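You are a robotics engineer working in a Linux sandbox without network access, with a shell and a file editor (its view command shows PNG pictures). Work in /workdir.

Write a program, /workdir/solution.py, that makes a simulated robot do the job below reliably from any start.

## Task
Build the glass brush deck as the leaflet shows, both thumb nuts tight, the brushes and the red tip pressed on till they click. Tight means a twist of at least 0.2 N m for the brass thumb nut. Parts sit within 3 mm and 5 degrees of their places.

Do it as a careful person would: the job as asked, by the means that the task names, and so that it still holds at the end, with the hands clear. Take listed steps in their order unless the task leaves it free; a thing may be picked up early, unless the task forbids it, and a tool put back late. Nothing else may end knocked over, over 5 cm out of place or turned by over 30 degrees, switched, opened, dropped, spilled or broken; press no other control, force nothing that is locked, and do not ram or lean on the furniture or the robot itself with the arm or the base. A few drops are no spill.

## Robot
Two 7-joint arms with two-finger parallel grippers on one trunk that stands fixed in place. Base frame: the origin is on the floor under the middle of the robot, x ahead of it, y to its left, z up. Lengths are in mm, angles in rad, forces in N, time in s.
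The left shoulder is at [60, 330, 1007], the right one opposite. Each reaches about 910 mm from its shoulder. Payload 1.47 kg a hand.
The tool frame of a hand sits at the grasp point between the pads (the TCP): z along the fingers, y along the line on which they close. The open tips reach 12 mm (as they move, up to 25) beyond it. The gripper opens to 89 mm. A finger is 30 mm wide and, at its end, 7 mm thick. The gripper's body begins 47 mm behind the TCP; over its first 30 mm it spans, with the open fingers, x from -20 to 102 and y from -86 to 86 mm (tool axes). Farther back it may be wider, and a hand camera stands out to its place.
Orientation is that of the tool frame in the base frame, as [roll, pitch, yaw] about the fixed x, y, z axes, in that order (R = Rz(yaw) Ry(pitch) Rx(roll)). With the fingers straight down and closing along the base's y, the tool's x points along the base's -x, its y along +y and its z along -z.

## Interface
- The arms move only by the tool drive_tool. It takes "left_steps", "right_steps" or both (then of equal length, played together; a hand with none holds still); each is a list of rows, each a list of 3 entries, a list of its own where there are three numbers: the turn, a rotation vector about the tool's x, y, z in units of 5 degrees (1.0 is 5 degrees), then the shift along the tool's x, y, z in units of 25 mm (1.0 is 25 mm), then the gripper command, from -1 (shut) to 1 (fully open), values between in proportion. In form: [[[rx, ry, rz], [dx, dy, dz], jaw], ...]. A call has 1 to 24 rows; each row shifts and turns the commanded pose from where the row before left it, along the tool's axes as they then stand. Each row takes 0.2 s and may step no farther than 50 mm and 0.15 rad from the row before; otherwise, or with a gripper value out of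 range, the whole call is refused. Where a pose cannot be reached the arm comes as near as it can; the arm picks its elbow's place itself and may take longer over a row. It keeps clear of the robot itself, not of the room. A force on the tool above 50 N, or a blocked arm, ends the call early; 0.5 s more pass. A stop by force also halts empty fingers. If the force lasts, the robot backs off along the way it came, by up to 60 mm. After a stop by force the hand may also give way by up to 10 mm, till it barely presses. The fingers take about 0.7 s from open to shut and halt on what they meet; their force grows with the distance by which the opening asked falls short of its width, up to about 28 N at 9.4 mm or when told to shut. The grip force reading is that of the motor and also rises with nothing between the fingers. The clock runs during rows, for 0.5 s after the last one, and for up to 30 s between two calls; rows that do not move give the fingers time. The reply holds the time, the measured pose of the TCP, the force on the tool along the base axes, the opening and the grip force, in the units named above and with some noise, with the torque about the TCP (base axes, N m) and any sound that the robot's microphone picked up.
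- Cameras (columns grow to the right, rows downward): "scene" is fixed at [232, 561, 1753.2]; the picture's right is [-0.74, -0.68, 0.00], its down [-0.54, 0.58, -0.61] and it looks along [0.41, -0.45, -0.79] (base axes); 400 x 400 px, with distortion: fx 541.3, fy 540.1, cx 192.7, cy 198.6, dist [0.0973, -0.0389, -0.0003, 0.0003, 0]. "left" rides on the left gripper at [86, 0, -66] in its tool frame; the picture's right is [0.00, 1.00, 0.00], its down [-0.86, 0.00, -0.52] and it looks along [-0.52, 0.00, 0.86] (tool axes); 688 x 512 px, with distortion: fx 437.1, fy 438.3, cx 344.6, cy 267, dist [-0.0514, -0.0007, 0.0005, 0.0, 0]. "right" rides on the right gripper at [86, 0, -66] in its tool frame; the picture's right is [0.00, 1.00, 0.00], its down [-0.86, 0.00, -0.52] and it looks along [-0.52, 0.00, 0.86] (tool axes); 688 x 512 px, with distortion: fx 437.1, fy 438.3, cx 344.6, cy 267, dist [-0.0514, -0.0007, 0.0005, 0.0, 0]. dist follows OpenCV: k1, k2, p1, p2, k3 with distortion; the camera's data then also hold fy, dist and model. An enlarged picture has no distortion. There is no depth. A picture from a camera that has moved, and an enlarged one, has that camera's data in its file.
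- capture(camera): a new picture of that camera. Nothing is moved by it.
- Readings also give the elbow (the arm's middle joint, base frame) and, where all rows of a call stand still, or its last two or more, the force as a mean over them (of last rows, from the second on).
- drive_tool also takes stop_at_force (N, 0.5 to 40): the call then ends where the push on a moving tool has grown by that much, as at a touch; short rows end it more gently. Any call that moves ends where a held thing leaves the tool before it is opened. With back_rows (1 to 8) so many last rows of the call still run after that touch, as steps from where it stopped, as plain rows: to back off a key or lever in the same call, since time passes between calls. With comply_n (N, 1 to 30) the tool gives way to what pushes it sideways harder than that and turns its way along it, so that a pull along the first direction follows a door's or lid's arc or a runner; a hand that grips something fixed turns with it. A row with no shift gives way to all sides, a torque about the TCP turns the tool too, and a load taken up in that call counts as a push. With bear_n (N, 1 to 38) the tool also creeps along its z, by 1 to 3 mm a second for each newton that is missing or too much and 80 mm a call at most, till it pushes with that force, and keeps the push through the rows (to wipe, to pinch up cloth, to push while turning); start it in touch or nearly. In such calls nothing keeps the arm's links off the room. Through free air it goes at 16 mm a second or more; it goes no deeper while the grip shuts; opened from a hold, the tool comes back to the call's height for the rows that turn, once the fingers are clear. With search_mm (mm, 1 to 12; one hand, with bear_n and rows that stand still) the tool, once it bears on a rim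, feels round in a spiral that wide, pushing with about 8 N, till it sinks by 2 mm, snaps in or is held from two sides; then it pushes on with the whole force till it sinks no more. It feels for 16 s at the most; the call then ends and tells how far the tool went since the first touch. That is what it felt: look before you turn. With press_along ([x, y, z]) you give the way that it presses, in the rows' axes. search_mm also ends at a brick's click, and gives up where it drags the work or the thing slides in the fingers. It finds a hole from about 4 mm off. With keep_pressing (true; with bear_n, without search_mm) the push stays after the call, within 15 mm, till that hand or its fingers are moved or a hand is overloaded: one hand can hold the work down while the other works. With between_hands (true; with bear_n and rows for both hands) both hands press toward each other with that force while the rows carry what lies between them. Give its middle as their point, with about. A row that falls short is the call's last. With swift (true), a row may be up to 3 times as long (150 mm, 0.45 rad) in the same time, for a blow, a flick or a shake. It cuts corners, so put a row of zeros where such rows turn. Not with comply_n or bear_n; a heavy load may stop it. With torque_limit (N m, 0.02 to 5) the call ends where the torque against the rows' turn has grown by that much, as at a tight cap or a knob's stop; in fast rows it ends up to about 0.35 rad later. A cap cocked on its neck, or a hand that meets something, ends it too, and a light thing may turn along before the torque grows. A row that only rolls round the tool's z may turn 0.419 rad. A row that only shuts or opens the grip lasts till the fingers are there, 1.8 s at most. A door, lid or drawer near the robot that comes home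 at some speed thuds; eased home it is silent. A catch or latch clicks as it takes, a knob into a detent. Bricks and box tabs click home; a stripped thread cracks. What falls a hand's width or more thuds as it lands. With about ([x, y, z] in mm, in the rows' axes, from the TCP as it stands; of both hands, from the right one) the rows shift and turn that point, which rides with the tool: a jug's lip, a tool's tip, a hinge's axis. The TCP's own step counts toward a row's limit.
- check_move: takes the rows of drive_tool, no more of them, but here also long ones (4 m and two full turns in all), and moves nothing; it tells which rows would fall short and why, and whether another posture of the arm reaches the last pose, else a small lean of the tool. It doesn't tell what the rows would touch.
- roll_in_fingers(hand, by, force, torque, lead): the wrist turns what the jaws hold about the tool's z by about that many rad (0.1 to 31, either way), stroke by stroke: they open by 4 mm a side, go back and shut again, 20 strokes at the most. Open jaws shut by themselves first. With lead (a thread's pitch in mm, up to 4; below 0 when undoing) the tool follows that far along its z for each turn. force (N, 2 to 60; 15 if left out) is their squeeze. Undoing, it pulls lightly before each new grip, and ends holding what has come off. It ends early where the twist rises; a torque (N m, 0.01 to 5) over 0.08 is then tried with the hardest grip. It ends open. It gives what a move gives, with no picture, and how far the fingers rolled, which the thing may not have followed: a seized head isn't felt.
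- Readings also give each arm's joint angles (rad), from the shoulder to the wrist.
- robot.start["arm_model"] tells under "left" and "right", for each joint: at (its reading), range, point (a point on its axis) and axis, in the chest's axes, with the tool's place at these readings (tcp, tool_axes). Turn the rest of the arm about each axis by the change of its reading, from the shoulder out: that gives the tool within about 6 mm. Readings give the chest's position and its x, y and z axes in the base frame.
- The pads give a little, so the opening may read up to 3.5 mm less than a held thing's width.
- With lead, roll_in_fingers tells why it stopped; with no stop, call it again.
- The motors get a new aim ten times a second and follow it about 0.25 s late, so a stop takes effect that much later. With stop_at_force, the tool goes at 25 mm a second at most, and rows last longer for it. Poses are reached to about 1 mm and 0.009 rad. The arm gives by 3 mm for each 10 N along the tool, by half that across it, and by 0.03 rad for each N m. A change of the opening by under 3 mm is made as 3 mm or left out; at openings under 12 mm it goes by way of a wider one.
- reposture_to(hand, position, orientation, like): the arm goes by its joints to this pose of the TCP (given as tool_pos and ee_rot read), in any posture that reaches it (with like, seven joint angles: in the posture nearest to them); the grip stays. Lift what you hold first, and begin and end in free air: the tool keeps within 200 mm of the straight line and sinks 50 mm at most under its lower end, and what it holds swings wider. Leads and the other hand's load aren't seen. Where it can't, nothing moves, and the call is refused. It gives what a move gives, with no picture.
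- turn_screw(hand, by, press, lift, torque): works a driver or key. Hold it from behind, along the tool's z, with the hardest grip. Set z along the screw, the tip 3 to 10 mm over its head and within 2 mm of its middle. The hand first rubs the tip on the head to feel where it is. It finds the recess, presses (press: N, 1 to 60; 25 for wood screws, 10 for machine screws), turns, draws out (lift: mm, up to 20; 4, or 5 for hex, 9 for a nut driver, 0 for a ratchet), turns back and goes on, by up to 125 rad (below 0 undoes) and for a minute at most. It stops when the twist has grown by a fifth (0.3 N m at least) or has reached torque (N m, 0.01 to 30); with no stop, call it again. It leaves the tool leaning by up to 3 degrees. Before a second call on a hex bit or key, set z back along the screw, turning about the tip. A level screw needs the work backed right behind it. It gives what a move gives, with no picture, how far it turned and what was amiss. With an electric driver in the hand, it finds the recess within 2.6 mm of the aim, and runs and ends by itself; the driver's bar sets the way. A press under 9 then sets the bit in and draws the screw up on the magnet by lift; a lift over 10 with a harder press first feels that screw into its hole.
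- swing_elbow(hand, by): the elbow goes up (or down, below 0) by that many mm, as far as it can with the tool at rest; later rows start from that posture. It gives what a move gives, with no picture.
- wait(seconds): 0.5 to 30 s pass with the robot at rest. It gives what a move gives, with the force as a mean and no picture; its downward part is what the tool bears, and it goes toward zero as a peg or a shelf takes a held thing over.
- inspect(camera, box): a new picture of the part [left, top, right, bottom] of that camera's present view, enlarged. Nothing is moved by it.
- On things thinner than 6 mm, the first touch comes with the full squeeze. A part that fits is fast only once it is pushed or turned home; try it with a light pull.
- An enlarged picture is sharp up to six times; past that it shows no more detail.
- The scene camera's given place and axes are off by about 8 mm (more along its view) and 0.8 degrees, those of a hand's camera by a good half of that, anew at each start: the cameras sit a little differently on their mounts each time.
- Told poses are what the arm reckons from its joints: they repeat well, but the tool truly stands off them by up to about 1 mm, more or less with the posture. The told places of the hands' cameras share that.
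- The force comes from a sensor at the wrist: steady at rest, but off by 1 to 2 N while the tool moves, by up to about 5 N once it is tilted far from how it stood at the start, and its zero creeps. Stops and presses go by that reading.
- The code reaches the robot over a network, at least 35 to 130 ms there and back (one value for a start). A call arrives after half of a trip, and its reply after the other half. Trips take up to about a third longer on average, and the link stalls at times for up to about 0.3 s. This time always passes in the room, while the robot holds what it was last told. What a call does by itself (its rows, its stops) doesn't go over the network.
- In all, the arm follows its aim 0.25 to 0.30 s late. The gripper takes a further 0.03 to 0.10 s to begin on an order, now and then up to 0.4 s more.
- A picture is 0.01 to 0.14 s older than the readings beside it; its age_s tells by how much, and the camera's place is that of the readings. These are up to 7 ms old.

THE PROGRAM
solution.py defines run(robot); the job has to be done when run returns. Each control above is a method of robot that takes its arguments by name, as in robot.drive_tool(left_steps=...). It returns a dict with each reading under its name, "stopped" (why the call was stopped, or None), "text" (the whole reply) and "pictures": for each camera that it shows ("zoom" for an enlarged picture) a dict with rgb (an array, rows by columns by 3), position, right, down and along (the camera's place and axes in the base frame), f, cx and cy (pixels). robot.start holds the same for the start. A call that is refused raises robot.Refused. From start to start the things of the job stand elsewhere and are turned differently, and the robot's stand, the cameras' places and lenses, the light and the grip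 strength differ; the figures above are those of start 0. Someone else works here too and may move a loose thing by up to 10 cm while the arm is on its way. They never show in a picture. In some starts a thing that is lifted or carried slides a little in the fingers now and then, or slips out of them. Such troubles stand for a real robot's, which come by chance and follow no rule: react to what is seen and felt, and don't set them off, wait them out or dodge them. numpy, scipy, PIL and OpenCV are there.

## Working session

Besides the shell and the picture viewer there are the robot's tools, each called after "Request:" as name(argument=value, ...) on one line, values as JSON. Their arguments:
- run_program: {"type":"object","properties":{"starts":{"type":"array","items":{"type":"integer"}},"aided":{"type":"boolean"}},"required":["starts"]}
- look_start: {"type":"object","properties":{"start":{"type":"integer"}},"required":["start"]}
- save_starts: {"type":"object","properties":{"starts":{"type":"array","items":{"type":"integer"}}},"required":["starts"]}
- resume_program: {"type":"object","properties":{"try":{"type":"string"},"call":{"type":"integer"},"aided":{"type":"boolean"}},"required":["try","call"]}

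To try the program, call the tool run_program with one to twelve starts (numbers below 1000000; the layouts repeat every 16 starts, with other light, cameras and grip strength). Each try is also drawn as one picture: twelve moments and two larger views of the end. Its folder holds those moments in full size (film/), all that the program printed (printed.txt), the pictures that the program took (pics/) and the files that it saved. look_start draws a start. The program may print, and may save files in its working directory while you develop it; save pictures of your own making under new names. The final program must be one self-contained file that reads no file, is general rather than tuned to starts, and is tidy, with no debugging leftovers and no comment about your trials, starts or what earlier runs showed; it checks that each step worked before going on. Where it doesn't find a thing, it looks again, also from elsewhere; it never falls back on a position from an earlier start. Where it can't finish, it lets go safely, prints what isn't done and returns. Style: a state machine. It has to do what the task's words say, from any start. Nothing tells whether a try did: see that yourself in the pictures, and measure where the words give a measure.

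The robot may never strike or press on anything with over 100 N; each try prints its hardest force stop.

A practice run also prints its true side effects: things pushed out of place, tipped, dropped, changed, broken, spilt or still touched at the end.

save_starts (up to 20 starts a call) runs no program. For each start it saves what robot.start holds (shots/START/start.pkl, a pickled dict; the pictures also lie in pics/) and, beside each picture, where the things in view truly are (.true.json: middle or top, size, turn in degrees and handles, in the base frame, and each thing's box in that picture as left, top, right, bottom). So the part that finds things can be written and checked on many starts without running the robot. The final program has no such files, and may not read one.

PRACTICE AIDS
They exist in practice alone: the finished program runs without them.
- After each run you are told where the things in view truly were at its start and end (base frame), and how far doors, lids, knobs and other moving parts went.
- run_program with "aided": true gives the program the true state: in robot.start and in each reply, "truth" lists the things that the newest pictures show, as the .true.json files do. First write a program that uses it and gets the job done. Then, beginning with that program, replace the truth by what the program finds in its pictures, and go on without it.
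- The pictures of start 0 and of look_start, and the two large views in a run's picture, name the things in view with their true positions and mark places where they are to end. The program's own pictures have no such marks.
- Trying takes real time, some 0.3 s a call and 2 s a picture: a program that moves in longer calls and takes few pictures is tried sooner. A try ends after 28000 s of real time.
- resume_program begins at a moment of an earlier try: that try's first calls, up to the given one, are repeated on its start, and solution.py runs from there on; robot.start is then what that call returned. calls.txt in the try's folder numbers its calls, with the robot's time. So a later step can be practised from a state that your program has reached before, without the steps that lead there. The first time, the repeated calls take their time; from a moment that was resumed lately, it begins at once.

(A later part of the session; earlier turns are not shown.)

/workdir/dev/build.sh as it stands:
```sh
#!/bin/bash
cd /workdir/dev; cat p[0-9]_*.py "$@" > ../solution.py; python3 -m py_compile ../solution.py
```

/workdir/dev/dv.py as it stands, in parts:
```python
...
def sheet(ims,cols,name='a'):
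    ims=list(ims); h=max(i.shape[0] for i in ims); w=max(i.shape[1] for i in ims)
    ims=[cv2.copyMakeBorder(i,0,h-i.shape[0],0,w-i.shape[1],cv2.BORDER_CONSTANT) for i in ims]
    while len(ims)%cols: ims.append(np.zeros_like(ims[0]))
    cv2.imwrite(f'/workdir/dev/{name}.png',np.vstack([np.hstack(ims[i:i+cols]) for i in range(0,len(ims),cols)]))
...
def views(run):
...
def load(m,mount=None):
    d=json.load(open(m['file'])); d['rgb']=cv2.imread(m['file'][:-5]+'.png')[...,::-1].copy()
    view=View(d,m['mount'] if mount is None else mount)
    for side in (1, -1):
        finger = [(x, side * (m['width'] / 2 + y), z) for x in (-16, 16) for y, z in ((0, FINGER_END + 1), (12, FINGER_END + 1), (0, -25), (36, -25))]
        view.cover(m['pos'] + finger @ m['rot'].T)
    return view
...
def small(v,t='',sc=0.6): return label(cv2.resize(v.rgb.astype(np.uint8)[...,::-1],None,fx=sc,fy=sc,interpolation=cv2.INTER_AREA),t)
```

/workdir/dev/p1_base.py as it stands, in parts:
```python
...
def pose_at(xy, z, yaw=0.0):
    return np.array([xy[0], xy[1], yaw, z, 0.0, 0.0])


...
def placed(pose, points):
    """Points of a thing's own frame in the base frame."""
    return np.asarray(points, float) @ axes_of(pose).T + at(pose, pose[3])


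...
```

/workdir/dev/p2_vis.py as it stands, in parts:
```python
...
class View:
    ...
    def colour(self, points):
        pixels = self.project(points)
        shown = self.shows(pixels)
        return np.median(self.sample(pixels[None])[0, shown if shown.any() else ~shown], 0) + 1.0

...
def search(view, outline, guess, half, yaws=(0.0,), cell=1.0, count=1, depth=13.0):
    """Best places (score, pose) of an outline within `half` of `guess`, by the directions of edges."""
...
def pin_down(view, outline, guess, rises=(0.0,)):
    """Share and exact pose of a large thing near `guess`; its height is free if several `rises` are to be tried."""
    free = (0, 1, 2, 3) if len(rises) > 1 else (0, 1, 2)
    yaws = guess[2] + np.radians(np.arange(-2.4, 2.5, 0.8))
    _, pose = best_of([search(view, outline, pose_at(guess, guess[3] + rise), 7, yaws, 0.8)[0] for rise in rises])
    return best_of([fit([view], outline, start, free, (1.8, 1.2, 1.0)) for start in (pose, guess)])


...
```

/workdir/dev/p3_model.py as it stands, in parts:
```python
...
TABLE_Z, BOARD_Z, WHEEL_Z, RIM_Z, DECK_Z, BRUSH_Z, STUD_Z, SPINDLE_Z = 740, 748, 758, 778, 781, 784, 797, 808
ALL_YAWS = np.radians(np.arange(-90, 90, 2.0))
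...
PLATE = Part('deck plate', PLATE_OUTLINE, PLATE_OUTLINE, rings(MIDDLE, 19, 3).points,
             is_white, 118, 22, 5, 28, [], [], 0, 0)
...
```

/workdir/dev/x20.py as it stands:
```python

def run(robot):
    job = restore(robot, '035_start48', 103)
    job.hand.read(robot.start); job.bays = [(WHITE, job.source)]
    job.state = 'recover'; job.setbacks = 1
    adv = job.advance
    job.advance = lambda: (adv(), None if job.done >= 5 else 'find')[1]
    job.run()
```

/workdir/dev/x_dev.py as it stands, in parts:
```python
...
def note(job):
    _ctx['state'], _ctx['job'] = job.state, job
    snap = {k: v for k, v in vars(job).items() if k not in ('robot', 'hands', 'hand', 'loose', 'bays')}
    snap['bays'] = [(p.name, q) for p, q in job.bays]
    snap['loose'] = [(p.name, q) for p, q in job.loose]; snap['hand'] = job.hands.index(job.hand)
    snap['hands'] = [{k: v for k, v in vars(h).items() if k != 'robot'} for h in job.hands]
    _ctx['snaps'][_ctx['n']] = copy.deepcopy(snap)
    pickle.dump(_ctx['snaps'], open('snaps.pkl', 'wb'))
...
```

```bash
cd /workdir/dev; sed -n 1,420p p4_job.py
```

```text
# ---------------------------------------------------------------- the job

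BOARDS = [(630, 290), (630, -290)]
LOOKOUTS = [(x, y) for x in (600, 720, 840) for y in range(-480, 481, 120)]
TOPPLED = 0.7  # a part that is tilted by more is set upright first
FLAT_LEAN = 1.15  # the fingers may lean so far without the gripper touching the table
WAIST_AT = np.array([-3.0, 0.0, 15.0])  # where a toppled part is held, in the tool's axes
TRIES = 6


def is_brush(part):
    return part is TALL or part is SHORT


def is_wheel(part):
    return part is ORANGE or part is WHITE


def solid(pose, radius, low, high):
    return placed(pose, (rings(MIDDLE, radius, low) + rings(MIDDLE, radius, high)).points)


def fit_standing(view, part, guess):
    """Share and pose of a round part that stands on the board or on the table."""
    pose = fit([view], part.outline, guess, (0, 1, 3))[1]
    return fit([view], part.outline, pose_at(pose, np.clip(pose[3], TABLE_Z, BOARD_Z + 6)))


def fit_fallen(views, part, guess, half):
    """Poses of the parts of one kind near `guess`, in any attitude, the surest first."""
    view, matches, places = views[-1], [], []
    for form in part.forms:
        hits = [hit for rise in (-4, 12, 28, 44) for hit in search(
            view, form.outline, pose_at(guess, BOARD_Z + rise), half, form.yaws, 1.3, 2, np.inf)]
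        for score, pose in sorted(hits, key=lambda hit: -hit[0])[:4]:
            share, pose = fit(views, form.outline, pose, range(6), (3.5, 2.0, 1.2))
            trace('   form', np.arccos(form.axes[2, 2]), score, share, share * len(form.outline.points), pose) if share > 0.5 else 0  #dev
            if (share > 0.6 and tilt_of(pose) < 0.35 and TABLE_Z - 2.5 - 30 * tilt_of(pose) < pose[3] < SPINDLE_Z + 10
                    and part.colour(*view.colour(placed(pose, form.patch)))):
                matches.append(((share - 0.4) * len(form.outline.points),
                                pose_from(placed(pose, form.foot), axes_of(pose) @ form.axes)))
    for _, pose in sorted(matches, key=lambda match: -match[0]):
        if all(apart(middle(part, pose), middle(part, other)) > part.radius for other in places):
            places.append(pose)
    return places


def middle(part, pose):
    return placed(pose, UP * part.height / 2)


def bulk(part, pose):
    """Upright cylinders (x, y, radius, top) that hold a part."""
    if part is PLATE:
        return [np.insert(placed(pose, (x, y, top)), 2, radius) for x, y, radius, top in PLATE_BULK]
    along, across = abs(np.cos(tilt_of(pose))), np.sin(tilt_of(pose))
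    x, y, z = middle(part, pose)
    return [(x, y, max(part.radius, part.height / 2 * across), z + part.height / 2 * along + part.radius * across)]


def grasp_pose(part, pose):
    """The tool's pose for taking a part whose own x points away from the arm."""
    ahead = (TABS[0][0] if part is PLATE else 0.0) - (3.0 if is_brush(part) else 7.0)
    rot = axes_of(pose) @ attitude(0)
    return placed(pose, (ahead, 0, part.pinch)) - rot @ CORNER, rot


class Job:
    """The state machine: each state is a method that returns the name of the next."""

    def __init__(self, robot):
        self.robot = robot
        self.state = 'prepare'
        self.hands = [Hand(robot, 'left'), Hand(robot, 'right')]
        self.hand = self.hands[0]
        self.case = None
        self.done = 0  # steps finished
        self.fitted = 0  # steps whose part is on the case
        self.setbacks = 0  # in the present step
        self.loose = []  # (part, pose) of what was seen lying about
        self.source = pose_at(BOARDS[0], BOARD_Z)  # where the part in work lay
        self.bays = []  # (part, pose) of what was taken from a level place
        self.fallen = set()  # names of the parts that may lie in any attitude

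    def run(self):
        while self.state:
            note(self)  #dev
            try:
                self.state = getattr(self, self.state)()
            except (Setback, self.robot.Refused) as setback:
                print(f'{self.step.part.name}, {self.state}: {setback}')
                trace('SETBACK', setback)  #dev
                self.setbacks += 1
                self.state = 'recover' if self.setbacks < TRIES else 'finish' if self.setbacks < TRIES + 2 else None
        for step in STEPS[self.done:]:
            print('not done:', step.part.name)

    @property
    def step(self):
        return STEPS[min(self.done, len(STEPS) - 1)]

    def target(self, step=None):
        return placed(self.case, at((step or self.step).place, 0))[:2]

    # ---- moving about

    def park(self, hand):
        if not hand.parked:
            hand.rise(CLEAR_Z)
            hand.reposture([520, hand.shoulder[1], 1020], attitude(0))
            hand.parked = True

    def use_hand_near(self, point):
        """Takes the arm that is nearest to a point and clears the other away."""
        self.hand, other = sorted(self.hands, key=lambda hand: apart(hand.shoulder, point))
        self.park(other)
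        return self.hand

    def standing(self):
        """All parts whose place is known, as (part, pose)."""
        return [(step.part, pose_at(self.target(step), step.seat, self.case[2]))
                for step in STEPS[:self.fitted]] + self.loose

    def posts(self):
        return [(part, pose) for part, pose in self.standing() if is_brush(part)]

    def clearance(self, pos, rot):
        """How far the gripper at a pose stays from the parts and the case, all taken as upright cylinders."""
        cylinders = [cylinder for part, pose in self.standing() for cylinder in bulk(part, pose)]
        if self.case is not None:
            cylinders += [(*placed(self.case, (x, y, 0))[:2], radius, top) for x, y, radius, top in CASE_BULK]
        x, y, radius, top = np.array(cylinders + [(0, 0, np.inf, TABLE_Z - 10)], float).T[..., None]
        points = pos + self.hand.shape() @ rot.T
        return np.maximum(np.hypot(points[:, 0] - x, points[:, 1] - y) - radius, points[:, 2] - top).min()

    def skyline(self, pos):
        """The height of the tallest thing near the hand's way to a point."""
        here = self.hand.pos
        return max([SPINDLE_Z] + [bulk(part, pose)[0][3] + 13 for part, pose in self.posts()
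                                  if apart(pose, here) + apart(pose, pos) < apart(here, pos) + 250])

    def travel(self, pos, rot):
        """Takes the empty hand to a pose, over whatever stands in between."""
        hand = self.hand
        spin = turn_between(hand.rot, rot)
        if any(self.clearance(hand.pos + share * (pos - hand.pos), hand.rot @ turn(share * spin)) < 12
               for share in np.linspace(0, 1, 3 + int(apart(hand.pos, pos) / 15))[1:-1]):
            level = max(self.skyline(pos) + 45, pos[2])
            hand.rise(level)
            hand.go(at(pos, level), rot)
        if hand.go(pos, rot):
            raise Setback('the arm was stopped on its way')

    def look_down(self, point, height, afresh=False):
        """A picture from straight over a point, or from as near to there as the arm can go."""
        hand = self.hand
        bearing = hand.bearing(point)
        point = point - toward(bearing) * max(0.0, apart(point, hand.shoulder) - LEANING_REACH + 20)
        pos, rot = hand.viewpoint(point, height, bearing)
        while self.clearance(pos, rot) < 12:
            pos[2] += 10
        if afresh or hand.twist > 1.3:
            hand.swing_towards(pos, rot)
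        self.travel(pos, rot)
        return hand.look()

    def convey(self, goal):
        """Takes the held part over a pose, low and round the standing brushes."""
        hand, step = self.hand, self.step
        posts = [pose for _, pose in self.posts() if apart(pose, goal) > 1]
        level = max(step.entry, SPINDLE_Z) + 14
        way = route(hand.held(), goal, posts, hand.shoulder)
        if way is None:
            way, level = [goal], max(pose[3] + part.height for part, pose in self.posts()) + 25
        sag = step.part.radius * np.sin(tilt_of(hand.held()))
        hand.go(hand.pos + UP * (level + sag - hand.held()[3]), step=25)
        for corner in way:
            self.check_grip()
            hand.bring(pose_at(corner, level, goal[2] if apart(corner, goal) < 1 else hand.bearing(corner)), step=25)
        self.check_grip()
        if hand.twist > 1.8:
            trace('untwist', hand.twist)  #dev
            hand.rise(CLEAR_Z + step.part.height)
            hand.reposture(hand.pos, hand.aim)
            hand.bring(pose_at(goal, level, goal[2]))
            self.check_grip()

    def hover(self, pose):
        """Puts the held part exactly at a pose."""
        self.hand.bring(pose)
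        self.hand.settle(at(pose, pose[3]), self.hand.grip[0])
        self.check_grip()

    def lower(self, seat, leeway):
        """Lowers the held part by feel, feeling round if it stands on a rim; tells whether it got down."""
        hand = self.hand
        for feel in (False, False, True, False):
            if feel:
                hand.press(8, search_mm=5)
            else:
                hand.go(hand.pos + UP * (seat - 2.5 - hand.held()[3]), stop_at_force=5)
            trace('lower', hand.held(), seat, hand.force)  #dev
            self.check_grip()
            if hand.held()[3] < seat + leeway:
                return True
        return False

    def let_go(self):
        hand = self.hand
        hand.ease()
        hand.set_jaws(max(hand.width, self.step.part.width) + 16)
        hand.grip = None
        hand.rise(hand.pos[2] + 60)

    def put_back(self):
        """Sets what the hand still holds down where it lay, and frees the hand."""
        hand = self.hand
        if hand.grip and self.grip_is_good():
            hand.ease()
            bay = self.bays[-1][1]
            self.convey(bay)
            self.hover(pose_at(bay, bay[3] + 20, bay[2]))
            self.lower(bay[3], 6)
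        self.let_go()

    # ---- finding things

    def find_case(self, view, rises=(0.0,)):
        """Measures the case in a picture; gives its pose as seen, or None."""
        parts = [step.part.name for step in STEPS[:self.fitted]]
        outline = BOLTED_CASE if self.done >= 8 else SHUT_CASE if PLATE.name in parts else OPEN_CASE
        least = 0.6 if outline is OPEN_CASE else 0.45
        view = View(view.picture, self.hand.mount, view.clear.copy())
        for part, pose in self.posts():
            view.cover(solid(pose, part.radius + 2, 15, part.height - 15))
            view.cover(solid(pose, 15, 0, part.height + 13 * (part is TALL)))
        share, pose = (0.0, None) if self.case is None else pin_down(view, outline, self.case, rises)
        if share < least:
            least += 0.12  # away from where it was, it takes a better match
            rough = search(view, outline, pose_at(view.pos, 0), 170, ALL_YAWS, 2.0)[0][1]
            share, pose = pin_down(view, outline, rough, rises)
        trace('case', share, pose)  #dev
        if share < least:
            return None
        yaw = 0.0 if self.case is None else self.case[2]
        pose[2] = yaw + wrap(pose[2] - yaw, np.pi)
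        self.case = pose_at(pose, 0, pose[2])
        return pose

    def seek_case(self, rises=(0.0,)):
        """Looks for the case where it was, then from other places."""
        first = [] if self.case is None else [self.case]
        for place in first + [(700, 0), (700, -130), (700, 130), (620, 0), (780, 0)]:
            if self.find_case(self.look_down(at(place, RIM_Z), 330), rises) is not None:
                return
        raise Setback('the case is not to be seen')

    def on_case(self, point):
        return bool(np.all(np.abs((at(point, 0) - at(self.case, 0)) @ axes_of(self.case)) < (82, 94, 1)))

    def spot(self, view, part, guess, half):
        """The loose parts of one kind that a picture shows near `guess`."""
        if part is PLATE:
            rough = search(view, part.outline, pose_at(guess, BOARD_Z + 6), half, ALL_YAWS, 2.0)[0][1]
            matches = [pin_down(view, part.outline, rough, (-14, -10, -6, -2, 2))]
        else:
            hits = search(view, part.outline, pose_at(guess, BOARD_Z), half, count=2 + int(half / 25))
            matches = [fit_standing(view, part, pose) for score, pose in hits if score > 0.3]
        for share, pose in matches:  #dev
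            trace('  spot ' + part.name, share, pose, view.colour(placed(pose, part.patch))) if half < 100 and share > 0.5 else 0  #dev
        return [pose for share, pose in matches
                if share > 0.6 and part.colour(*view.colour(placed(pose, part.patch))) and not self.on_case(pose)]

    def spot_fallen(self, views, guess, half):
        """The loose parts of the kind in work near `guess` if such a one has fallen, the surest first."""
        part = self.step.part
        seats = [pose for kind, pose in self.standing()[:self.fitted] if kind is part]
        return [pose for pose in (fit_fallen(views, part, guess, half) if part.name in self.fallen else [])
                if all(apart(pose, seat) > 6 or pose[3] > seat[3] + 9 for seat in seats)]

    def survey(self, place):
        """Notes all loose parts that show from one lookout."""
        self.use_hand_near(place).opening = FULL_OPENING
        view = self.look_down(at(place, BOARD_Z), 350)
        kinds = {step.part.name: step.part for step in STEPS[self.fitted:]}.values()
        for part, pose in ([(part, pose) for part in kinds for pose in self.spot(view, part, place, 240)]
                           + [(self.step.part, pose) for pose in self.spot_fallen([view], place, 70)]):
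            self.forget(part, pose)
            self.loose.append((part, pose))
        trace('survey', np.array(place[:2]), *[f'{p.name.split()[-2]}{q[[0, 1, 3]].round()}' + (f'T{tilt_of(q):.1f}' if tilt_of(q) > 0.1 else '') for p, q in self.loose if not self.fallen or p is self.step.part])  #dev

    def forget(self, part, pose):
        self.loose = [(p, q) for p, q in self.loose
                      if p is not part or apart(middle(p, q), middle(p, pose)) > part.radius + 5]

    def pick_out(self, guess):
        """Measures the part in work from two sides; tells whether it is where it was noted."""
        part, hand = self.step.part, self.use_hand_near(guess)
        hand.opening = part.width + 18
        top, height = at(middle(part, guess), bulk(part, guess)[-1][3]), 220 if part is PLATE else 170
        aside = 60 * toward(hand.bearing(guess) + np.pi / 2)
        views = [self.look_down(top + aside, height, afresh=True), self.look_down(top, height)]
        self.forget(part, guess)
        roughs = self.spot_fallen(views, top, 25)[:1] or self.spot(views[1], part, guess, 25)
        if not roughs:
            return False
        trace('rough', roughs[0])  #dev
        if tilt_of(roughs[0]) > TOPPLED:
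            self.source = roughs[0]
            return True
        if part is PLATE or is_wheel(part) or tilt_of(roughs[0]) > 0.15:
            free = range(6) if part is PLATE else (0, 1, 3, 4, 5)
        else:
            free, roughs = (0, 1, 3), [pose_at(rough, rough[3]) for rough in roughs]
        share, pose = best_of([fit(views, part.outline, rough, free) for rough in roughs])
        trace('picked', share, pose)  #dev
        if tilt_of(pose) < 0.04:
            pose[4:] = 0
        for level in (BOARD_Z, TABLE_Z):
            if abs(pose[3] - level) < 3 and tilt_of(pose) == 0:
                pose[3] = level
        self.source = self.free_side(pose)
        return share > 0.55

    def free_side(self, pose):
        """The part's pose with its x turned to the way from which the fingers come at it most freely."""
        part, bearing = self.step.part, self.hand.bearing(pose)
        if part is PLATE:
            return np.r_[pose[:2], bearing + wrap(pose[2] - bearing, np.pi), pose[3:]]

        def merit(choice):
            grasp = grasp_pose(part, choice)
            return min(self.clearance(*grasp), 6) - abs(choice[2] - bearing) + 20 * self.hand.reaches(*grasp)

        return max((np.r_[pose[:2], bearing + swing, pose[3:]] for swing in np.linspace(-2.4, 2.4, 25)), key=merit)

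    def side_grasp(self):
        """The tool's pose across the waist of the fallen part, and the lean at which the part would stand upright."""
        hand, part, pose = self.hand, self.step.part, self.source
        waist, shape = placed(pose, UP * part.waist), hand.shape()
        ground = (pose[3] + np.min(np.array(part.profile) @ (-np.sin(tilt_of(pose)), np.cos(tilt_of(pose)))))
        choices = []
        for spin in np.arange(0, 2 * np.pi, np.pi / 16):
            for lean in np.arange(0.75, 3.7, 0.1):
                rot = axes_of(pose) @ attitude(spin, lean)
                pos = waist - rot @ WAIST_AT
                lift = max(0.0, ground + 1.5 - np.min(pos[2] + shape @ rot[2]))
                swing = abs(wrap(np.arctan2(rot[0, 1], -rot[1, 1]) - hand.bearing(pos)))
                if rot[2, 2] < -0.85 and lift < 11 and swing < 2.75 and hand.reaches(pos, rot):
                    merit = (min(self.clearance(pos + UP * lift, rot), 5) - 8 * max(lean, FLAT_LEAN)
                             - 0.5 * lift - 6 * abs(rot[2, 1]) - 0.3 * swing)
                    choices.append((merit, pos + UP * lift, rot, lean))
        if not choices:
            raise Setback('it lies where it cannot be taken')
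        trace('side grasp', best_of(choices)[0], best_of(choices)[1], best_of(choices)[2][:, 2], best_of(choices)[3], len(choices))  #dev
        return best_of(choices)[1:]

    def free_bay(self, lean):
        """The tool's pose for setting a righted part down where there is most room."""
        hand, choices = self.hand, []
        for part, bay in self.bays:
            for shift in (10, 30) if part is not PLATE and not is_brush(part) else ():
                for swing in (0, 0.4, -0.4, 0.8, -0.8):
                    rot = attitude(hand.bearing(bay) + swing, lean)
                    pos = at(bay, bay[3] + max(self.step.part.waist, 12)) + (shift, 0, 0) - rot @ WAIST_AT
                    room = min(self.clearance(pos, rot), 8) + 50 * hand.reaches(pos, rot)
                    choices.append((room - 2 * abs(swing) + 0.02 * shift - 0.01 * apart(pos, hand.pos), pos, rot))
        trace('bay', best_of(choices)[0], best_of(choices)[1], best_of(choices)[2][:, 2])  #dev
        return best_of(choices)[1:]

    def measure_grip(self, view):
        """Corrects where the part sits in the jaws, if it can be made out there."""
        hand, part = self.hand, self.step.part
        pose = hand.held()
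        free = range(6) if part is PLATE else (0, 1)
        share, seen = fit([view], part.in_hand, pose, free)
        if share < 0.6:
            starts = [np.r_[shift * toward(pose[2])[:2], 0, drop, 0, 0] for shift in (-8, -4, 4, 8) for drop in (0, -4)]
            share, seen = best_of([(share + 0.05, seen)] + [fit([view], part.in_hand, pose + s, free) for s in starts])
        trace('in hand', share, seen - pose, hand.width)  #dev
        if share > 0.5:
            hand.hold(seen)

    def grip_is_good(self):
        return abs(self.hand.width - self.step.part.width) < 3.5

    def check_grip(self):
        if not self.grip_is_good():
            raise Setback('it is not in the jaws as it should be')

    def seen_in_place(self):
        """Looks whether the part in work is at its place on the case; gives its pose as seen, or None."""
        part, seat = self.step.part, self.step.seat
        self.fitted = self.done + 1
        for height in (170, 230):
            view = self.look_down(at(self.target(), seat + part.height), height + 50 * (part is PLATE))
            self.find_case(view)
            share, pose = fit([view], part.outline, pose_at(self.target(), seat, self.case[2]),
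                              (0, 1) if is_brush(part) else (0, 1, 3))
            trace('in place', share, pose[:2] - self.target(), pose[3] - seat, view.colour(placed(pose, part.patch)))  #dev
            if (share > 0.5 and apart(pose, self.target()) < 3.5 and -11 < pose[3] - seat < 6
                    and part.colour(*view.colour(placed(pose, part.patch)))):
                return pose
        self.fitted = self.done
        return None

    def over_target(self, z):
        """The pose for the held part over its place, with the gripper's links turned clear of the tall brush."""
        target = self.target()
        yaw = self.case[2] if self.step.part is PLATE else self.hand.bearing(target)
        if self.step.part is SHORT:
            off = wrap(np.arctan2(self.case[1] - target[1], self.case[0] - target[0]) - yaw)
            if 1.7 < abs(off) < 2.5:
                yaw += off - np.sign(off) * (1.7 if abs(off) < 2.25 else 2.5)
        return pose_at(target, z, yaw)

    # ---- states

    def prepare(self):
        """Learns how each hand's camera sits, from five views of the bare case."""
```

```bash
cd /workdir/dev; sed -n 421,900p p4_job.py
```

```text
        rises = range(-12, 13, 4)
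        for hand in self.hands:
            self.park(hand)
        for hand in [hand for hand in self.hands if not hand.mount.any()]:
            self.hand = hand
            self.seek_case(rises)
            bearing, views, poses = hand.bearing(self.case), [], []
            for height, aside, swing in ((340, 70, 0), (340, -70, 0), (220, 0, 0), (280, 0, 0.8), (280, 0, -0.8)):
                over = at(self.case, RIM_Z) + aside * toward(bearing + np.pi / 2) - 10 * toward(bearing)
                hand.reposture(*hand.viewpoint(over, height, bearing + swing))
                hand.drive([hand.row()])
                views.append(hand.look())
                poses.append(self.find_case(views[-1], rises))
                if poses[-1] is None:
                    raise Setback('lost sight of the case')
            mount, case, _ = solve_mount(views, OPEN_CASE, poses)
            poses = [pin_down(view.remount(mount), OPEN_CASE, case)[1] for view in views]
            mount, case, shares = solve_mount(views, OPEN_CASE, poses, mount)
            trace('mount', str([round(float(v), 5) for v in mount]), case, np.array(shares))  #dev
            if min(shares) < 0.6:
                raise Setback('the views of the case disagree')
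            hand.mount, self.case = mount, case
            self.park(hand)
        self.setbacks = 0
        for place in BOARDS:
            self.survey(place)
        return 'find'

    def find(self):
        """Gets a close view of a part of the kind that is needed next."""
        part, tried = self.step.part, []
        lookouts = sorted(LOOKOUTS, key=lambda place: apart(place, self.source))
        while True:
            known = [pose for kind, pose in self.loose if kind is part and all(apart(pose, t) > 10 for t in tried)]
            if known:
                tried.append(min(known, key=lambda pose: apart(pose, self.case)))
                if self.pick_out(tried[-1]):
                    return 'upend' if tilt_of(self.source) > TOPPLED else 'grasp'
                self.survey(tried[-1])
            elif lookouts:
                self.survey(lookouts.pop(0))
            else:
                raise Setback('none is to be seen')

    def upend(self):
        """Takes a toppled part across its waist, turns it up to a quarter turn towards upright and sets it down."""
        hand, part = self.hand, self.step.part
        self.setbacks += 0.5
        hand.opening = part.girth + 18
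        pos, rot, lean = self.side_grasp()
        above = pos - 45 * rot[:, 2]
        hand.swing_towards(above, rot)
        self.travel(above, rot)
        hand.settle(above)
        hand.go(pos, stop_at_force=6)
        hand.set_jaws(0)
        trace('upend', hand.pos - pos, hand.width)  #dev
        if abs(hand.width - part.girth) > 4 or self.setbacks > TRIES:
            raise Setback('the toppled part cannot be taken')
        pos, rot = self.free_bay(min(lean, FLAT_LEAN))
        level = self.skyline(pos) + 45 + part.height
        hand.rise(level)
        hand.go(hand.pos, attitude(hand.bearing(hand.pos), 0.3))
        hand.go(at(pos, level), rot)
        hand.go(pos + UP * 45, stop_at_force=6)
        hand.go(pos - UP * 12, stop_at_force=3)
        trace('set down', hand.pos - pos, hand.width, hand.force)  #dev
        self.let_go()
        self.source = pose_at(pos, BOARD_Z)
        self.survey(pos)
        return 'find'

    def grasp(self):
        hand, part = self.hand, self.step.part
        pos, rot = grasp_pose(part, self.source)
        above = pos + axes_of(self.source)[:, 2] * (part.height - part.pinch + 6)
        self.travel(above, rot)
        hand.settle(above)
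        share, pose = fit([hand.look()], part.outline, self.source, (0, 1, 2) if part is PLATE else (0, 1))
        trace('hover', share, pose - self.source)  #dev
        if share < 0.45 or apart(pose, self.source) > 3:
            raise Setback('it is no longer where it was seen')
        hand.go(pos, stop_at_force=6)
        if hand.pos[2] > pos[2] + 4:
            raise Setback('the fingers met something')
        hand.set_jaws(0)
        self.check_grip()
        hand.hold(self.source)
        hand.sounds = ''
        if tilt_of(self.source) == 0 and self.source[3] < BOARD_Z + 12:
            self.bays.append((part, self.source))
        self.measure_grip(hand.look())
        return 'click' if self.fitted > self.done else 'carry'

    def carry(self):
        """Brings the part over its place, measuring both the part in the jaws and the case below."""
        hand, step = self.hand, self.step
        for _ in range(3):
            self.convey(self.over_target(step.entry))
            view = hand.look()
            self.measure_grip(view)
            if step.part is not PLATE:
                view.cover(solid(hand.held(), step.part.radius + 1, 0, 0.85 * step.part.height))
                self.find_case(view)
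            if apart(hand.held(), self.target()) < 15:
                return 'insert'
        raise Setback('the case does not stay put')

    def insert(self):
        step = self.step
        self.hover(self.over_target(step.entry + 4))
        if not self.lower(step.seat, min(0.45 * (step.entry - step.seat), 8)):
            raise Setback('it does not go on')
        return step.finish

    def click(self):
        hand = self.hand
        for force in (16, 24, 33):
            if 'snap' not in hand.sounds and hand.held()[3] > self.step.seat - 8:
                hand.press(force)
                trace('press', force, hand.held(), hand.force, hand.sounds)  #dev
        hand.ease()
        trace('eased', hand.held(), hand.force)  #dev
        if 'snap' not in hand.sounds and not hand.tug():
            raise Setback('it does not click')
        self.let_go()
        return 'advance'

    def release(self):
        self.let_go()
        if self.seen_in_place() is None:
            raise Setback('it is not seen in its place')
        return 'tighten' if self.step.part is NUT else 'advance'

    def tighten(self):
        """Runs the nut down with upright fingers until the twist is felt, then snugs it."""
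        hand = self.use_hand_near(self.target())
        hand.opening = NUT.width + 12
        view = self.look_down(at(self.target(), STUD_Z), 170)
        self.find_case(view)
        share, nut = fit([view], NUT.outline, pose_at(self.target(), self.step.seat))
        trace('nut', share, nut[:2] - self.target())  #dev
        bearing = hand.bearing(nut)
        lean = max(0.0, apart(nut, hand.shoulder) - UPRIGHT_REACH) / REACH_PER_LEAN
        rot = turn(lean * toward(bearing - np.pi / 2)) @ attitude(bearing + 1.7, 0)
        down = rot[:, 2] / -rot[2, 2]

        def tool_at(room):
            return at(nut, DECK_Z + 8) + down * (8 - room - 28 * lean) - rot[:, 2] * FINGER_END

        above = tool_at(95) - 25 * toward(bearing)
        hand.reposture(above, rot)
        hand.go(tool_at(30), rot)
        hand.settle(tool_at(30))
        hand.go(tool_at(2.5), stop_at_force=6)
        tight = False
        for _ in range(24):
            tight = hand.roll(2.6, force=20, torque=0.28, lead=1.0)
            if hand.width < NUT.width - 4:
                raise Setback('the nut is not between the jaws')
            hand.go(hand.pos + down * (hand.pos[2] - tool_at(2.5)[2]), rot)
            if tight:
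                trace('tight', lean, _, hand.pos)  #dev
                hand.roll(1.2, force=28, torque=0.5)
                break
        hand.go(hand.pos - down * 35)
        hand.go(above)
        hand.reposture(*hand.viewpoint(at(nut, STUD_Z), 210, bearing))
        nut = self.seen_in_place()
        if not tight or nut is None or nut[3] > DECK_Z + 3:
            raise Setback('the nut is not down tight')
        return 'advance'

    def advance(self):
        self.done = self.fitted = self.done + 1
        self.setbacks = 0
        return 'find' if self.done < len(STEPS) else 'finish'

    def recover(self):
        """Frees the hand, sees how things stand, and takes the step up from there."""
        lost_at, self.fitted = self.hand.pos, self.done
        if self.hand.grip or self.setbacks > 1:
            self.fallen.add(self.step.part.name)
        self.put_back()
        if not all(hand.mount.any() for hand in self.hands):
            return 'prepare'
        if self.seen_in_place() is None:
            self.seek_case()
            self.source = pose_at(lost_at, BOARD_Z)
            self.survey(lost_at)
            return 'find'
        if self.step.finish == 'click':
            self.source = self.over_target(self.step.seat + 2)
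            self.hand.opening = self.step.part.width + 18
            return 'grasp'
        return 'tighten' if self.step.part is NUT else 'advance'

    def finish(self):
        if self.done < len(STEPS):
            self.put_back()
        for hand in self.hands:
            self.park(hand)


def run(robot):
    Job(robot).run()
```

```bash
cd /workdir/dev; sed -i "s/if k not in ('robot', 'hands', 'hand', 'loose', 'bays')}/if k not in ('robot', 'hands', 'hand', 'loose', 'bays') and not callable(v)}/" x_dev.py; ./build.sh x_dev.py x20.py; cat dv.py; cat x17.py; ls ../runs | tail
```

```text
import sys,glob,json,os
sys.path.insert(0,'/workdir/dev')
for _f in sorted(glob.glob('/workdir/dev/p[0-9]_*.py')): pass
exec(compile(''.join(open(f).read() for f in sorted(glob.glob('/workdir/dev/p[0-9]_*.py'))),'core','exec'))
np.set_printoptions(suppress=True,precision=2,linewidth=170)
def pics(run,kind=None):
    out=[]
    for f in sorted(glob.glob(f'/workdir/runs/{run}*/pics/*.json')):
        b=os.path.basename(f)
        if b.startswith('000') or 'true' in b or (kind and kind not in b): continue
        d=json.load(open(f)); d['rgb']=cv2.imread(f[:-5]+'.png')[...,::-1].copy(); d['name']=b[:-5]; out.append(d)
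    return out
def truth(s):
    return [(t['name'],np.array(t['centre']),np.radians(t['yaw']+90)) for t in json.load(open(f'/workdir/shots/{s}/pics/000_scene.true.json'))['things']]
def draw(view,items,sc=2,crop=None):
    im=cv2.resize(view.rgb.astype(np.uint8)[...,::-1],None,fx=sc,fy=sc,interpolation=cv2.INTER_CUBIC)
    for pts,col in items:
        if pts.shape[1]==3: pts=view.project(pts)
        for u,v in pts: cv2.circle(im,(int(round((u+.5)*sc-.5)),int(round((v+.5)*sc-.5))),1 if sc>2 else 0,col,-1)
    if crop: im=im[crop[1]*sc:crop[3]*sc,crop[0]*sc:crop[2]*sc]
    return im
def sheet(ims,cols,name='a'):
    ims=list(ims); h=max(i.shape[0] for i in ims); w=max(i.shape[1] for i in ims)
    ims=[cv2.copyMakeBorder(i,0,h-i.shape[0],0,w-i.shape[1],cv2.BORDER_CONSTANT) for i in ims]
    while len(ims)%cols: ims.append(np.zeros_like(ims[0]))
    cv2.imwrite(f'/workdir/dev/{name}.png',np.vstack([np.hstack(ims[i:i+cols]) for i in range(0,len(ims),cols)]))
import pickle
def views(run):
    d=glob.glob(f'/workdir/runs/{run}*')[0]
    meta=pickle.load(open(d+'/views.pkl','rb'))
    fs=[f for f in sorted(glob.glob(d+'/pics/*.json')) if not os.path.basename(f).startswith('000') and 'true' not in f]
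    fs=fs[len(fs)-len(meta):]
    out=[]
    for m,f in zip(meta,fs):
        m=dict(m); m['file']=f; out.append(m)
    return out
def load(m,mount=None):
    d=json.load(open(m['file'])); d['rgb']=cv2.imread(m['file'][:-5]+'.png')[...,::-1].copy()
    view=View(d,m['mount'] if mount is None else mount)
    for side in (1, -1):
        finger = [(x, side * (m['width'] / 2 + y), z) for x in (-16, 16) for y, z in ((0, FINGER_END + 1), (12, FINGER_END + 1), (0, -25), (36, -25))]
        view.cover(m['pos'] + finger @ m['rot'].T)
    return view
def trace(*a): pass
def label(im,t):
    im=np.ascontiguousarray(im); cv2.putText(im,str(t),(4,16),0,0.5,(0,255,255),1); return im
def small(v,t='',sc=0.6): return label(cv2.resize(v.rgb.astype(np.uint8)[...,::-1],None,fx=sc,fy=sc,interpolation=cv2.INTER_AREA),t)

MOVING = False
def run(robot):
    job = restore(robot, FOLDER, CALL)
    order = [0, 1, 2, 3, 4, 5, 6, 7, 9, 8, 10, 11, 12, 13]
    taken = []
    for k in order:
        job.done = k; job.fitted = 0
        part = job.step.part
        known = [pose for kind, pose in job.loose if kind is part and all(apart(pose, t) > 10 for t in taken)]
        try:
            if not known or not job.pick_out(known[0]):
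                print('missed', k); continue
            taken.append(job.source); job.grasp()
        except Setback as e:
            print(k, e); job.let_go(); continue
        hand = job.hand
        hand.go(hand.pos + UP * (822 - hand.held()[3]), step=25)
        if MOVING:
            way = hand.rot.T @ np.array([0, -np.sign(hand.shoulder[1]), 0.]) * 25
            rows = [hand.row(way)] * 1; hand.opening = part.width + 14
            hand.drive(rows + [hand.row(way)] * 3)
        else:
            hand.set_jaws(part.width + 14)
        hand.grip = None
        hand.rise(1000)
        if k in (4, 5, 9, 8, 13):
            hand.opening = 89; job.look_down(at((670, hand.shoulder[1] * 0.7), BOARD_Z), 380, 0.0)
035_start46
035_start47
035_start48
035_start49
035_start50
036_start48
037_start45
038_start45
039_start48
040_start48
```

Request:
resume_program(try="035_start48", call=103)

```text
start 48: the program ran to its end; ended at 319 s after 98 calls; force stops 0; side effects: none; picture: runs/041_start48/film.png
truly, at the start (base frame, mm): brush deck case middle [731.0, -24.0, 774.0], turned -105.0 degrees; orange drive wheel middle [659.0, 280.0, 758.0], turned -94.0 degrees; white drive wheel middle [666.0, 369.0, 758.0], turned -94.0 degrees; white drive wheel middle [653.0, 191.0, 758.0], turned -94.0 degrees; white drive wheel middle [586.0, 330.0, 758.0], turned -94.0 degrees; white drive wheel middle [579.0, 242.0, 758.0], turned -94.0 degrees; deck plate middle [779.0, 271.0, 767.0], turned -94.0 degrees; tall black glass brush middle [732.0, -250.0, 814.0], turned -90.0 degrees; short blue glass brush middle [652.0, -208.0, 799.0], turned -90.0 degrees; short blue glass brush middle [653.0, -296.0, 799.0], turned -90.0 degrees; short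 blue glass brush middle [653.0, -384.0, 799.0], turned -90.0 degrees; short blue glass brush middle [733.0, -340.0, 799.0], turned -90.0 degrees; red brush tip middle [573.0, -296.0, 760.0], turned -90.0 degrees; brass thumb nut middle [572.0, -226.0, 756.0], turned -90.0 degrees; brass thumb nut middle [573.0, -366.0, 756.0], turned -90.0 degrees
truly, at the end (base frame, mm): brush deck case middle [731.0, -24.0, 774.0], turned -105.0 degrees; orange drive wheel middle [732.0, -24.0, 768.0], turned -118.0 degrees; white drive wheel middle [681.0, -54.0, 768.0], turned -131.0 degrees; white drive wheel middle [783.0, 5.0, 768.0], turned -105.0 degrees; white drive wheel middle [761.0, -76.0, 768.0], turned -124.0 degrees; white drive wheel middle [702.0, 27.0, 768.0], turned -4.0 degrees; deck plate middle [779.0, 271.0, 767.0], turned -94.0 degrees; tall black glass brush middle [732.0, -250.0, 814.0], turned -90.0 degrees; short blue glass brush middle [652.0, -208.0, 799.0], turned -90.0 degrees; short blue glass brush middle [653.0, -296.0, 799.0], turned -90.0 degrees; short blue glass brush middle [653.0, -384.0, 799.0], turned -90.0 degrees; short blue glass brush middle [733.0, -340.0, 799.0], turned -90.0 degrees; red brush tip middle [573.0, -296.0, 760.0], turned -90.0 degrees; brass thumb nut middle [572.0, -226.0, 756.0], turned -90.0 degrees; brass thumb nut middle [573.0, -366.0, 756.0], turned -90.0 degrees; brush board middle [708.0, -295.0, 753.0], turned -90.0 degrees
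not done: deck plate
not done: thumb nut
not done: thumb nut
not done: tall black brush
not done: red tip
not done: short blue brush
not done: short blue brush
not done: short blue brush
not done: short blue brush
```

```bash
cd /workdir; cut -c1-220 runs/041_start48/log.txt | grep -v '   form'
```

```text
139 #0 [] !! left [571.1 242.7 862.1] 0.00 {'stopped': 'stopped in row 4 (left hand): the held thing left the tool; the commanded pose is now the measured one'}
139 #0 [] !! right [ 520.  -329.9 1020.1] 88.80 {'stopped': 'stopped in row 4 (left hand): the held thing left the tool; the commanded pose is now the measured one'}
139 #103 [2] !! left [571.1 242.7 862.1] 0.00 {'stopped': 'stopped in row 4 (left hand): the held thing left the tool; the commanded pose is now the measured one'}
144 #107 [2recover] case 0.97 [730.19 -25.02  -0.26   0.     0.     0.  ]
144 #107 [2recover] in place 0.15 [-0.62  0.72] 21.97 [170.74 171.18 159.59]
145 #109 [2recover] case 0.95 [730.22 -25.32  -0.26   0.     0.     0.  ]
145 #109 [2recover] in place 0.15 [-0.42  0.44] 25.40 [158.21 158.46 147.81]
147 #111 [2recover] case 0.96 [730.09 -25.01  -0.26   0.     0.     0.  ]
150 #113 [2recover] survey [571.1 242.7] white[584. 328. 753.] white[663. 366. 753.] white[585. 260. 778.]T1.6
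169 #119 [2find] rough [585.49 260.14  -1.54 775.58   1.58   0.03]
169 #119 [2upend] side grasp -4.68 [585.64 245.95 786.94] [-0.    0.51 -0.86] 1.05 47
188 #127 [2upend] upend [-0.14 -0.45  0.96] 58.00
188 #127 [2upend] bay 58.11 [576.65 243.23 770.07] [ 0.85 -0.15 -0.5 ]
202 #132 [2upend] set down [ 0.95 -0.33  1.83] 58.00 [1.  0.5 0.3]
206 #136 [2upend] survey [576.65 243.23] white[584. 328. 753.] white[663. 366. 752.] white[587. 240. 752.]
224 #142 [2find] rough [587.15 240.22  -0.16 748.58   0.     0.01]
224 #142 [2find] picked 0.94 [587.15 240.25  -0.16 748.77   0.01   0.01]
234 #145 [2grasp] hover 1.00 [-0.06 -0.53  0.    0.    0.    0.  ]
237 #148 [2grasp] in hand 0.98 [ 0.79 -0.77  0.    0.    0.    0.  ] 20.40
242 #151 [2carry] in hand 0.90 [-0.11  0.03  0.    0.    0.    0.  ] 20.40
242 #151 [2carry] case 0.99 [730.11 -24.83  -0.26   0.     0.     0.  ]
247 #154 [2insert] lower [700.7   26.52  -0.44 758.04  -0.    -0.  ] 758 [1.9 0.2 2. ]
250 #158 [2release] case 0.97 [730.29 -24.92  -0.26   0.     0.     0.  ]
250 #158 [2release] in place 0.77 [0.31 0.1 ] 1.09 [208.67 207.84 198.17]
258 #164 [3find] rough [585.   329.75   0.   747.79   0.     0.  ]
258 #164 [3find] picked 0.93 [584.96 329.81   0.   748.06   0.01   0.  ]
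267 #167 [3grasp] hover 1.00 [ 0.1  -0.22  0.    0.    0.    0.  ]
270 #170 [3grasp] in hand 0.98 [ 0.31 -0.64  0.    0.    0.    0.  ] 22.10
276 #173 [3carry] in hand 1.00 [-0.06 -0.7   0.    0.    0.    0.  ] 22.10
276 #173 [3carry] case 0.80 [730.45 -24.96  -0.26   0.     0.     0.  ]
280 #175 [3insert] lower [760.45 -76.2   -0.53 758.23   0.    -0.  ] 758 [ 0.4 -0.1  2.5]
284 #179 [3release] case 0.88 [730.19 -25.39  -0.26   0.     0.     0.  ]
284 #179 [3release] in place 0.82 [-0.66 -0.15] 1.29 [206.67 206.05 195.59]
291 #185 [4find] rough [665.09 368.62  -0.07 748.38   0.     0.  ]
291 #185 [4find] picked 0.94 [665.07 368.66  -0.07 748.59   0.01   0.01]
302 #189 [4grasp] hover 1.00 [ 0.31 -0.25  0.    0.    0.    0.  ]
305 #192 [4grasp] in hand 0.95 [-0.83 -0.94  0.    0.    0.    0.  ] 21.60
311 #195 [4carry] in hand 0.98 [-0.03 -0.78  0.    0.    0.    0.  ] 21.60
311 #195 [4carry] case 0.91 [730.3  -24.85  -0.26   0.     0.     0.  ]
315 #197 [4insert] lower [679.53 -54.92  -0.55 757.91  -0.    -0.  ] 758 [0.7 0.2 2.4]
319 #201 [4release] case 0.91 [730.15 -25.21  -0.26   0.     0.     0.  ]
319 #201 [4release] in place 0.79 [0.4  0.46] 0.96 [214.   213.74 202.41]
```

View /workdir/runs/041_start48/film.png

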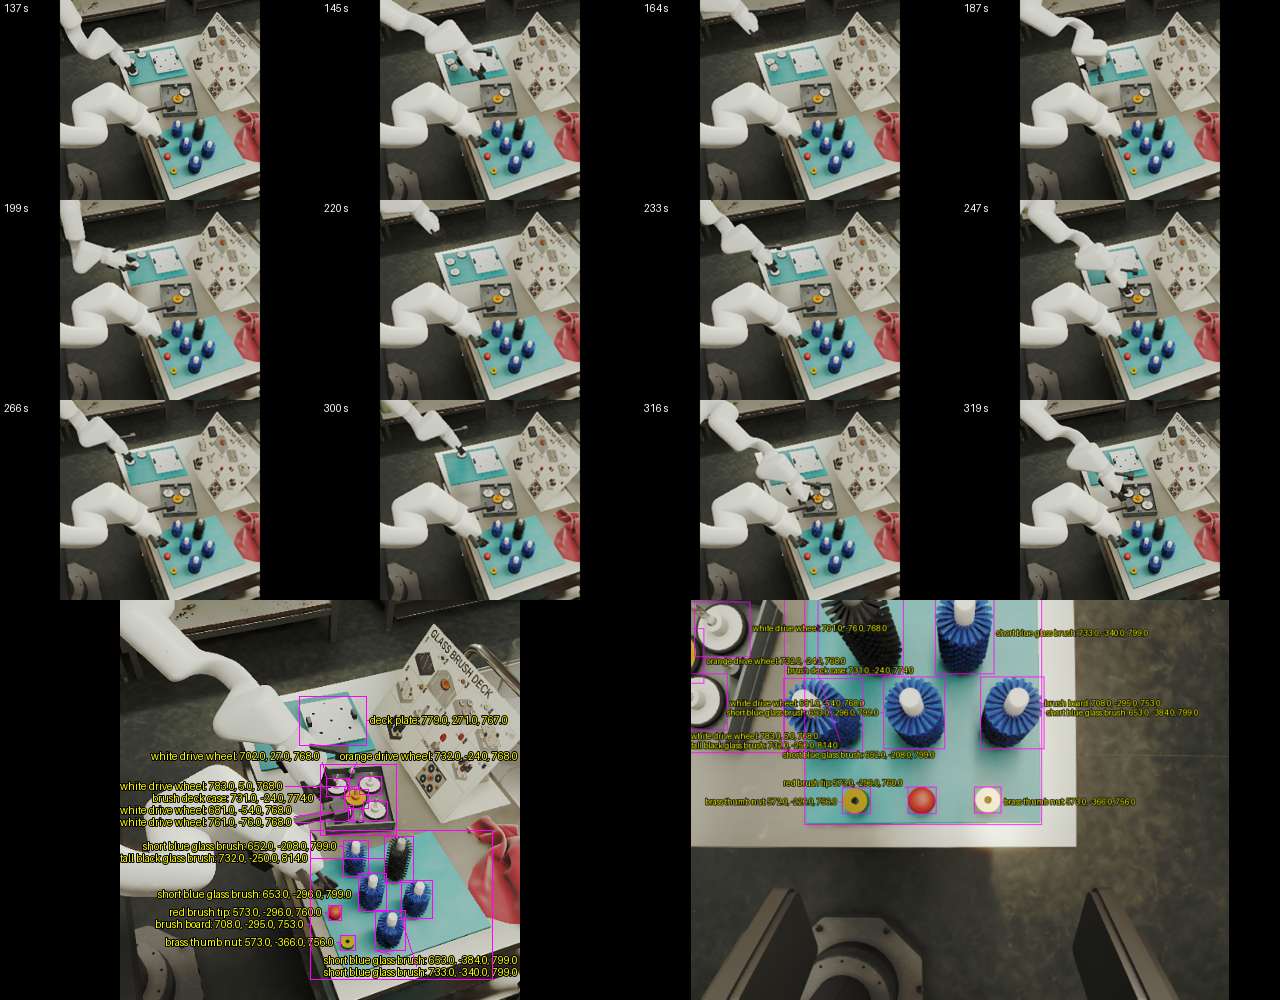

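```bash
cd /workdir/dev; cat > t21.py <<'E'
from dv import *
vs=[m for m in views('035_start41') if 203<=m['n']<=225]
ims=[]
for m in vs:
    v=load(m)
    hits=search(v,PLATE.outline,pose_at(v.pos,BOARD_Z+6),240,ALL_YAWS,2.0,4)
    print(m['n'],m['state'],v.pos,m['case'][:3])
    for s,r in hits:
        sh,p=pin_down(v,PLATE.outline,r,(-14,-10,-6,-2,2))
        print('    %.2f'%s,r[:3],'%.2f'%sh,p,v.colour(placed(p,PLATE.patch)))
    ims.append(small(v,m['n'],0.55))
sheet(ims,3)
E
python3 t21.py
```

```text
205 recover [ 718.14  -58.89 1020.55] [711.89 -49.28  -0.11]
    0.46 [704.14 -38.89  -0.1 ] 0.47 [707.92 -41.87  -0.11 754.41   0.     0.  ] [196.27 150.18  71.22]
    0.42 [722.14 -40.89  -0.1 ] 0.42 [722.53 -43.52  -0.11 754.32   0.     0.  ] [188.46 135.64  54.83]
    0.42 [710.14 -54.89  -0.07] 0.46 [708.5  -51.89  -0.11 759.44   0.     0.  ] [198.37 155.55  81.15]
    0.40 [700.14 -98.89  -1.54] 0.30 [ 698.22 -100.34   -1.53  757.87    0.      0.  ] [160.39 148.18 137.89]
207 recover [ 717.14  -57.18 1081.34] [711.77 -48.93  -0.11]
    0.54 [705.14 -39.18  -0.07] 0.51 [704.09 -40.51  -0.11 758.59   0.     0.  ] [215.22 162.14  67.64]
    0.46 [713.14 -53.18  -0.07] 0.49 [708.12 -51.16  -0.11 758.38   0.     0.  ] [220.14 173.65  94.15]
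    0.39 [699.14 -99.18  -1.54] 0.29 [ 697.77 -101.46   -1.53  758.81    0.      0.  ] [177.81 165.57 153.81]
    0.38 [693.14 -71.18   1.5 ] 0.43 [700.7  -74.28   1.47 751.46   0.     0.  ] [206.32 170.41 122.95]
209 recover [ 718.64  -58.18 1109.35] [711.82 -48.89  -0.11]
    0.56 [706.64 -38.18  -0.07] 0.51 [704.44 -40.96  -0.11 757.92   0.     0.  ] [201.88 153.5   61.53]
    0.48 [708.64 -54.18  -0.1 ] 0.52 [708.03 -50.96  -0.11 757.48   0.     0.  ] [204.85 161.33  85.52]
    0.41 [722.64 -42.18  -0.1 ] 0.46 [720.27 -42.71  -0.11 757.95   0.     0.  ] [198.65 153.01  61.86]
    0.38 [ 698.64 -100.18   -1.54] 0.29 [ 698.39 -102.46   -1.52  757.67    0.      0.  ] [166.05 154.   142.98]
211 recover [ 695.72  174.3  1098.46] [711.96 -49.    -0.11]
    0.79 [771.72 224.3   -0.03] 0.47 [770.45 224.42  -0.03 751.59   0.     0.  ] [195.27 184.28 171.77]
    0.51 [707.72 -25.7   -0.1 ] 0.37 [707.86 -25.54  -0.1  755.02   0.     0.  ] [175.73 163.16 135.47]
    0.47 [703.72 -51.7   -0.1 ] 0.52 [703.71 -56.87  -0.11 747.9    0.     0.  ] [191.64 151.6  107.75]
    0.43 [723.72 -27.7   -0.1 ] 0.32 [720.06 -29.26  -0.11 750.29   0.     0.  ] [174.7  160.03 130.55]
213 find [ 769.32  285.7  1099.06] [711.96 -49.    -0.11]
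    0.70 [771.32 223.7   -0.03] 0.41 [770.81 223.96  -0.03 753.48   0.     0.  ] [216.89 203.82 191.08]
    0.34 [771.32 257.7   -0.03] 0.26 [772.56 261.22  -0.03 757.16   0.     0.  ] [206.62 195.47 182.58]
    0.32 [777.32 275.7    1.54] 0.37 [781.79 279.31   1.54 739.39   0.     0.  ] [201.84 189.6  177.44]
    0.30 [779.32 339.7    1.54] 0.35 [782.71 342.71   1.54 743.11   0.     0.  ] [ 56.24 132.48 127.21]
215 find [ 638.72  285.41 1098.46] [711.96 -49.    -0.11]
    0.71 [770.72 223.41  -0.07] 0.42 [770.98 224.2   -0.04 752.15   0.     0.  ] [219.55 206.71 193.62]
    0.40 [626.72 259.41  -0.03] 0.45 [625.84 253.99  -0.04 742.14   0.     0.  ] [ 95.95 153.08 145.46]
    0.35 [630.72 325.41  -0.07] 0.39 [628.63 329.79  -0.03 743.02   0.     0.  ] [ 73.31 148.29 141.34]
    0.35 [772.72 243.41  -0.07] 0.29 [771.72 235.89  -0.05 751.24   0.     0.  ] [214.52 201.85 189.68]
217 find [ 769.02   96.   1100.66] [711.96 -49.    -0.11]
    0.67 [771.02 224.    -0.03] 0.43 [771.26 222.31  -0.03 756.05   0.     0.  ] [163.34 151.01 137.65]
    0.52 [719.02 -46.    -0.1 ] 0.62 [716.83 -46.03  -0.11 749.7    0.     0.  ] [171.19 112.08  83.45]
    0.41 [717.02 -80.    -0.1 ] 0.49 [717.75 -76.18  -0.11 736.63   0.     0.  ] [155.   140.97 117.93]
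    0.40 [725.02 -28.    -0.1 ] 0.37 [726.22 -35.5   -0.11 735.96   0.     0.  ] [176.8  151.32 130.57]
219 find [ 769.22  475.1  1098.16] [711.96 -49.    -0.11]
    0.42 [779.22 383.1    1.54] 0.45 [781.52 380.44   1.54 749.98   0.     0.  ] [114.18 167.92 159.78]
    0.31 [775.22 275.1    1.54] 0.39 [781.81 278.98   1.54 738.53   0.     0.  ] [235.42 221.88 208.48]
    0.30 [779.22 353.1    1.54] 0.40 [783.94 346.27   1.54 738.64   0.     0.  ] [111.86 161.59 153.96]
    0.30 [797.22 357.1   -0.03] 0.28 [795.82 357.23  -0.03 759.42   0.     0.  ] [112.35 162.43 154.08]
221 find [ 637.32   96.2  1099.15] [711.96 -49.    -0.11]
    0.68 [771.32 224.2   -0.07] 0.44 [770.91 223.22  -0.04 750.7    0.     0.  ] [192.28 178.23 163.3 ]
    0.64 [705.32 -45.8   -0.1 ] 0.52 [708.42 -45.31  -0.11 749.03   0.     0.  ] [207.47 170.22 140.3 ]
    0.48 [703.32 -25.8   -0.1 ] 0.30 [705.73 -31.01  -0.11 739.48   0.     0.  ] [194.87 174.77 159.56]
    0.45 [725.32 -77.8   -0.1 ] 0.29 [725.84 -80.34  -0.11 749.62   0.     0.  ] [203.74 182.72 162.9 ]
223 find [ 639.92  476.   1098.75] [711.96 -49.    -0.11]
    0.29 [783.92 382.     1.54] 0.37 [780.87 375.34   1.54 737.96   0.     0.  ] [110.87 162.58 154.27]
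    0.29 [627.92 330.    -0.03] 0.37 [628.99 330.08  -0.03 745.08   0.     0.  ] [110.42 161.91 153.79]
    0.28 [773.92 264.    -0.1 ] 0.21 [771.38 266.5   -0.11 761.73   0.     0.  ] [224.52 211.25 198.64]
    0.28 [771.92 240.    -0.07] 0.41 [770.6  243.56  -0.04 761.38   0.     0.  ] [220.47 208.18 195.74]
```

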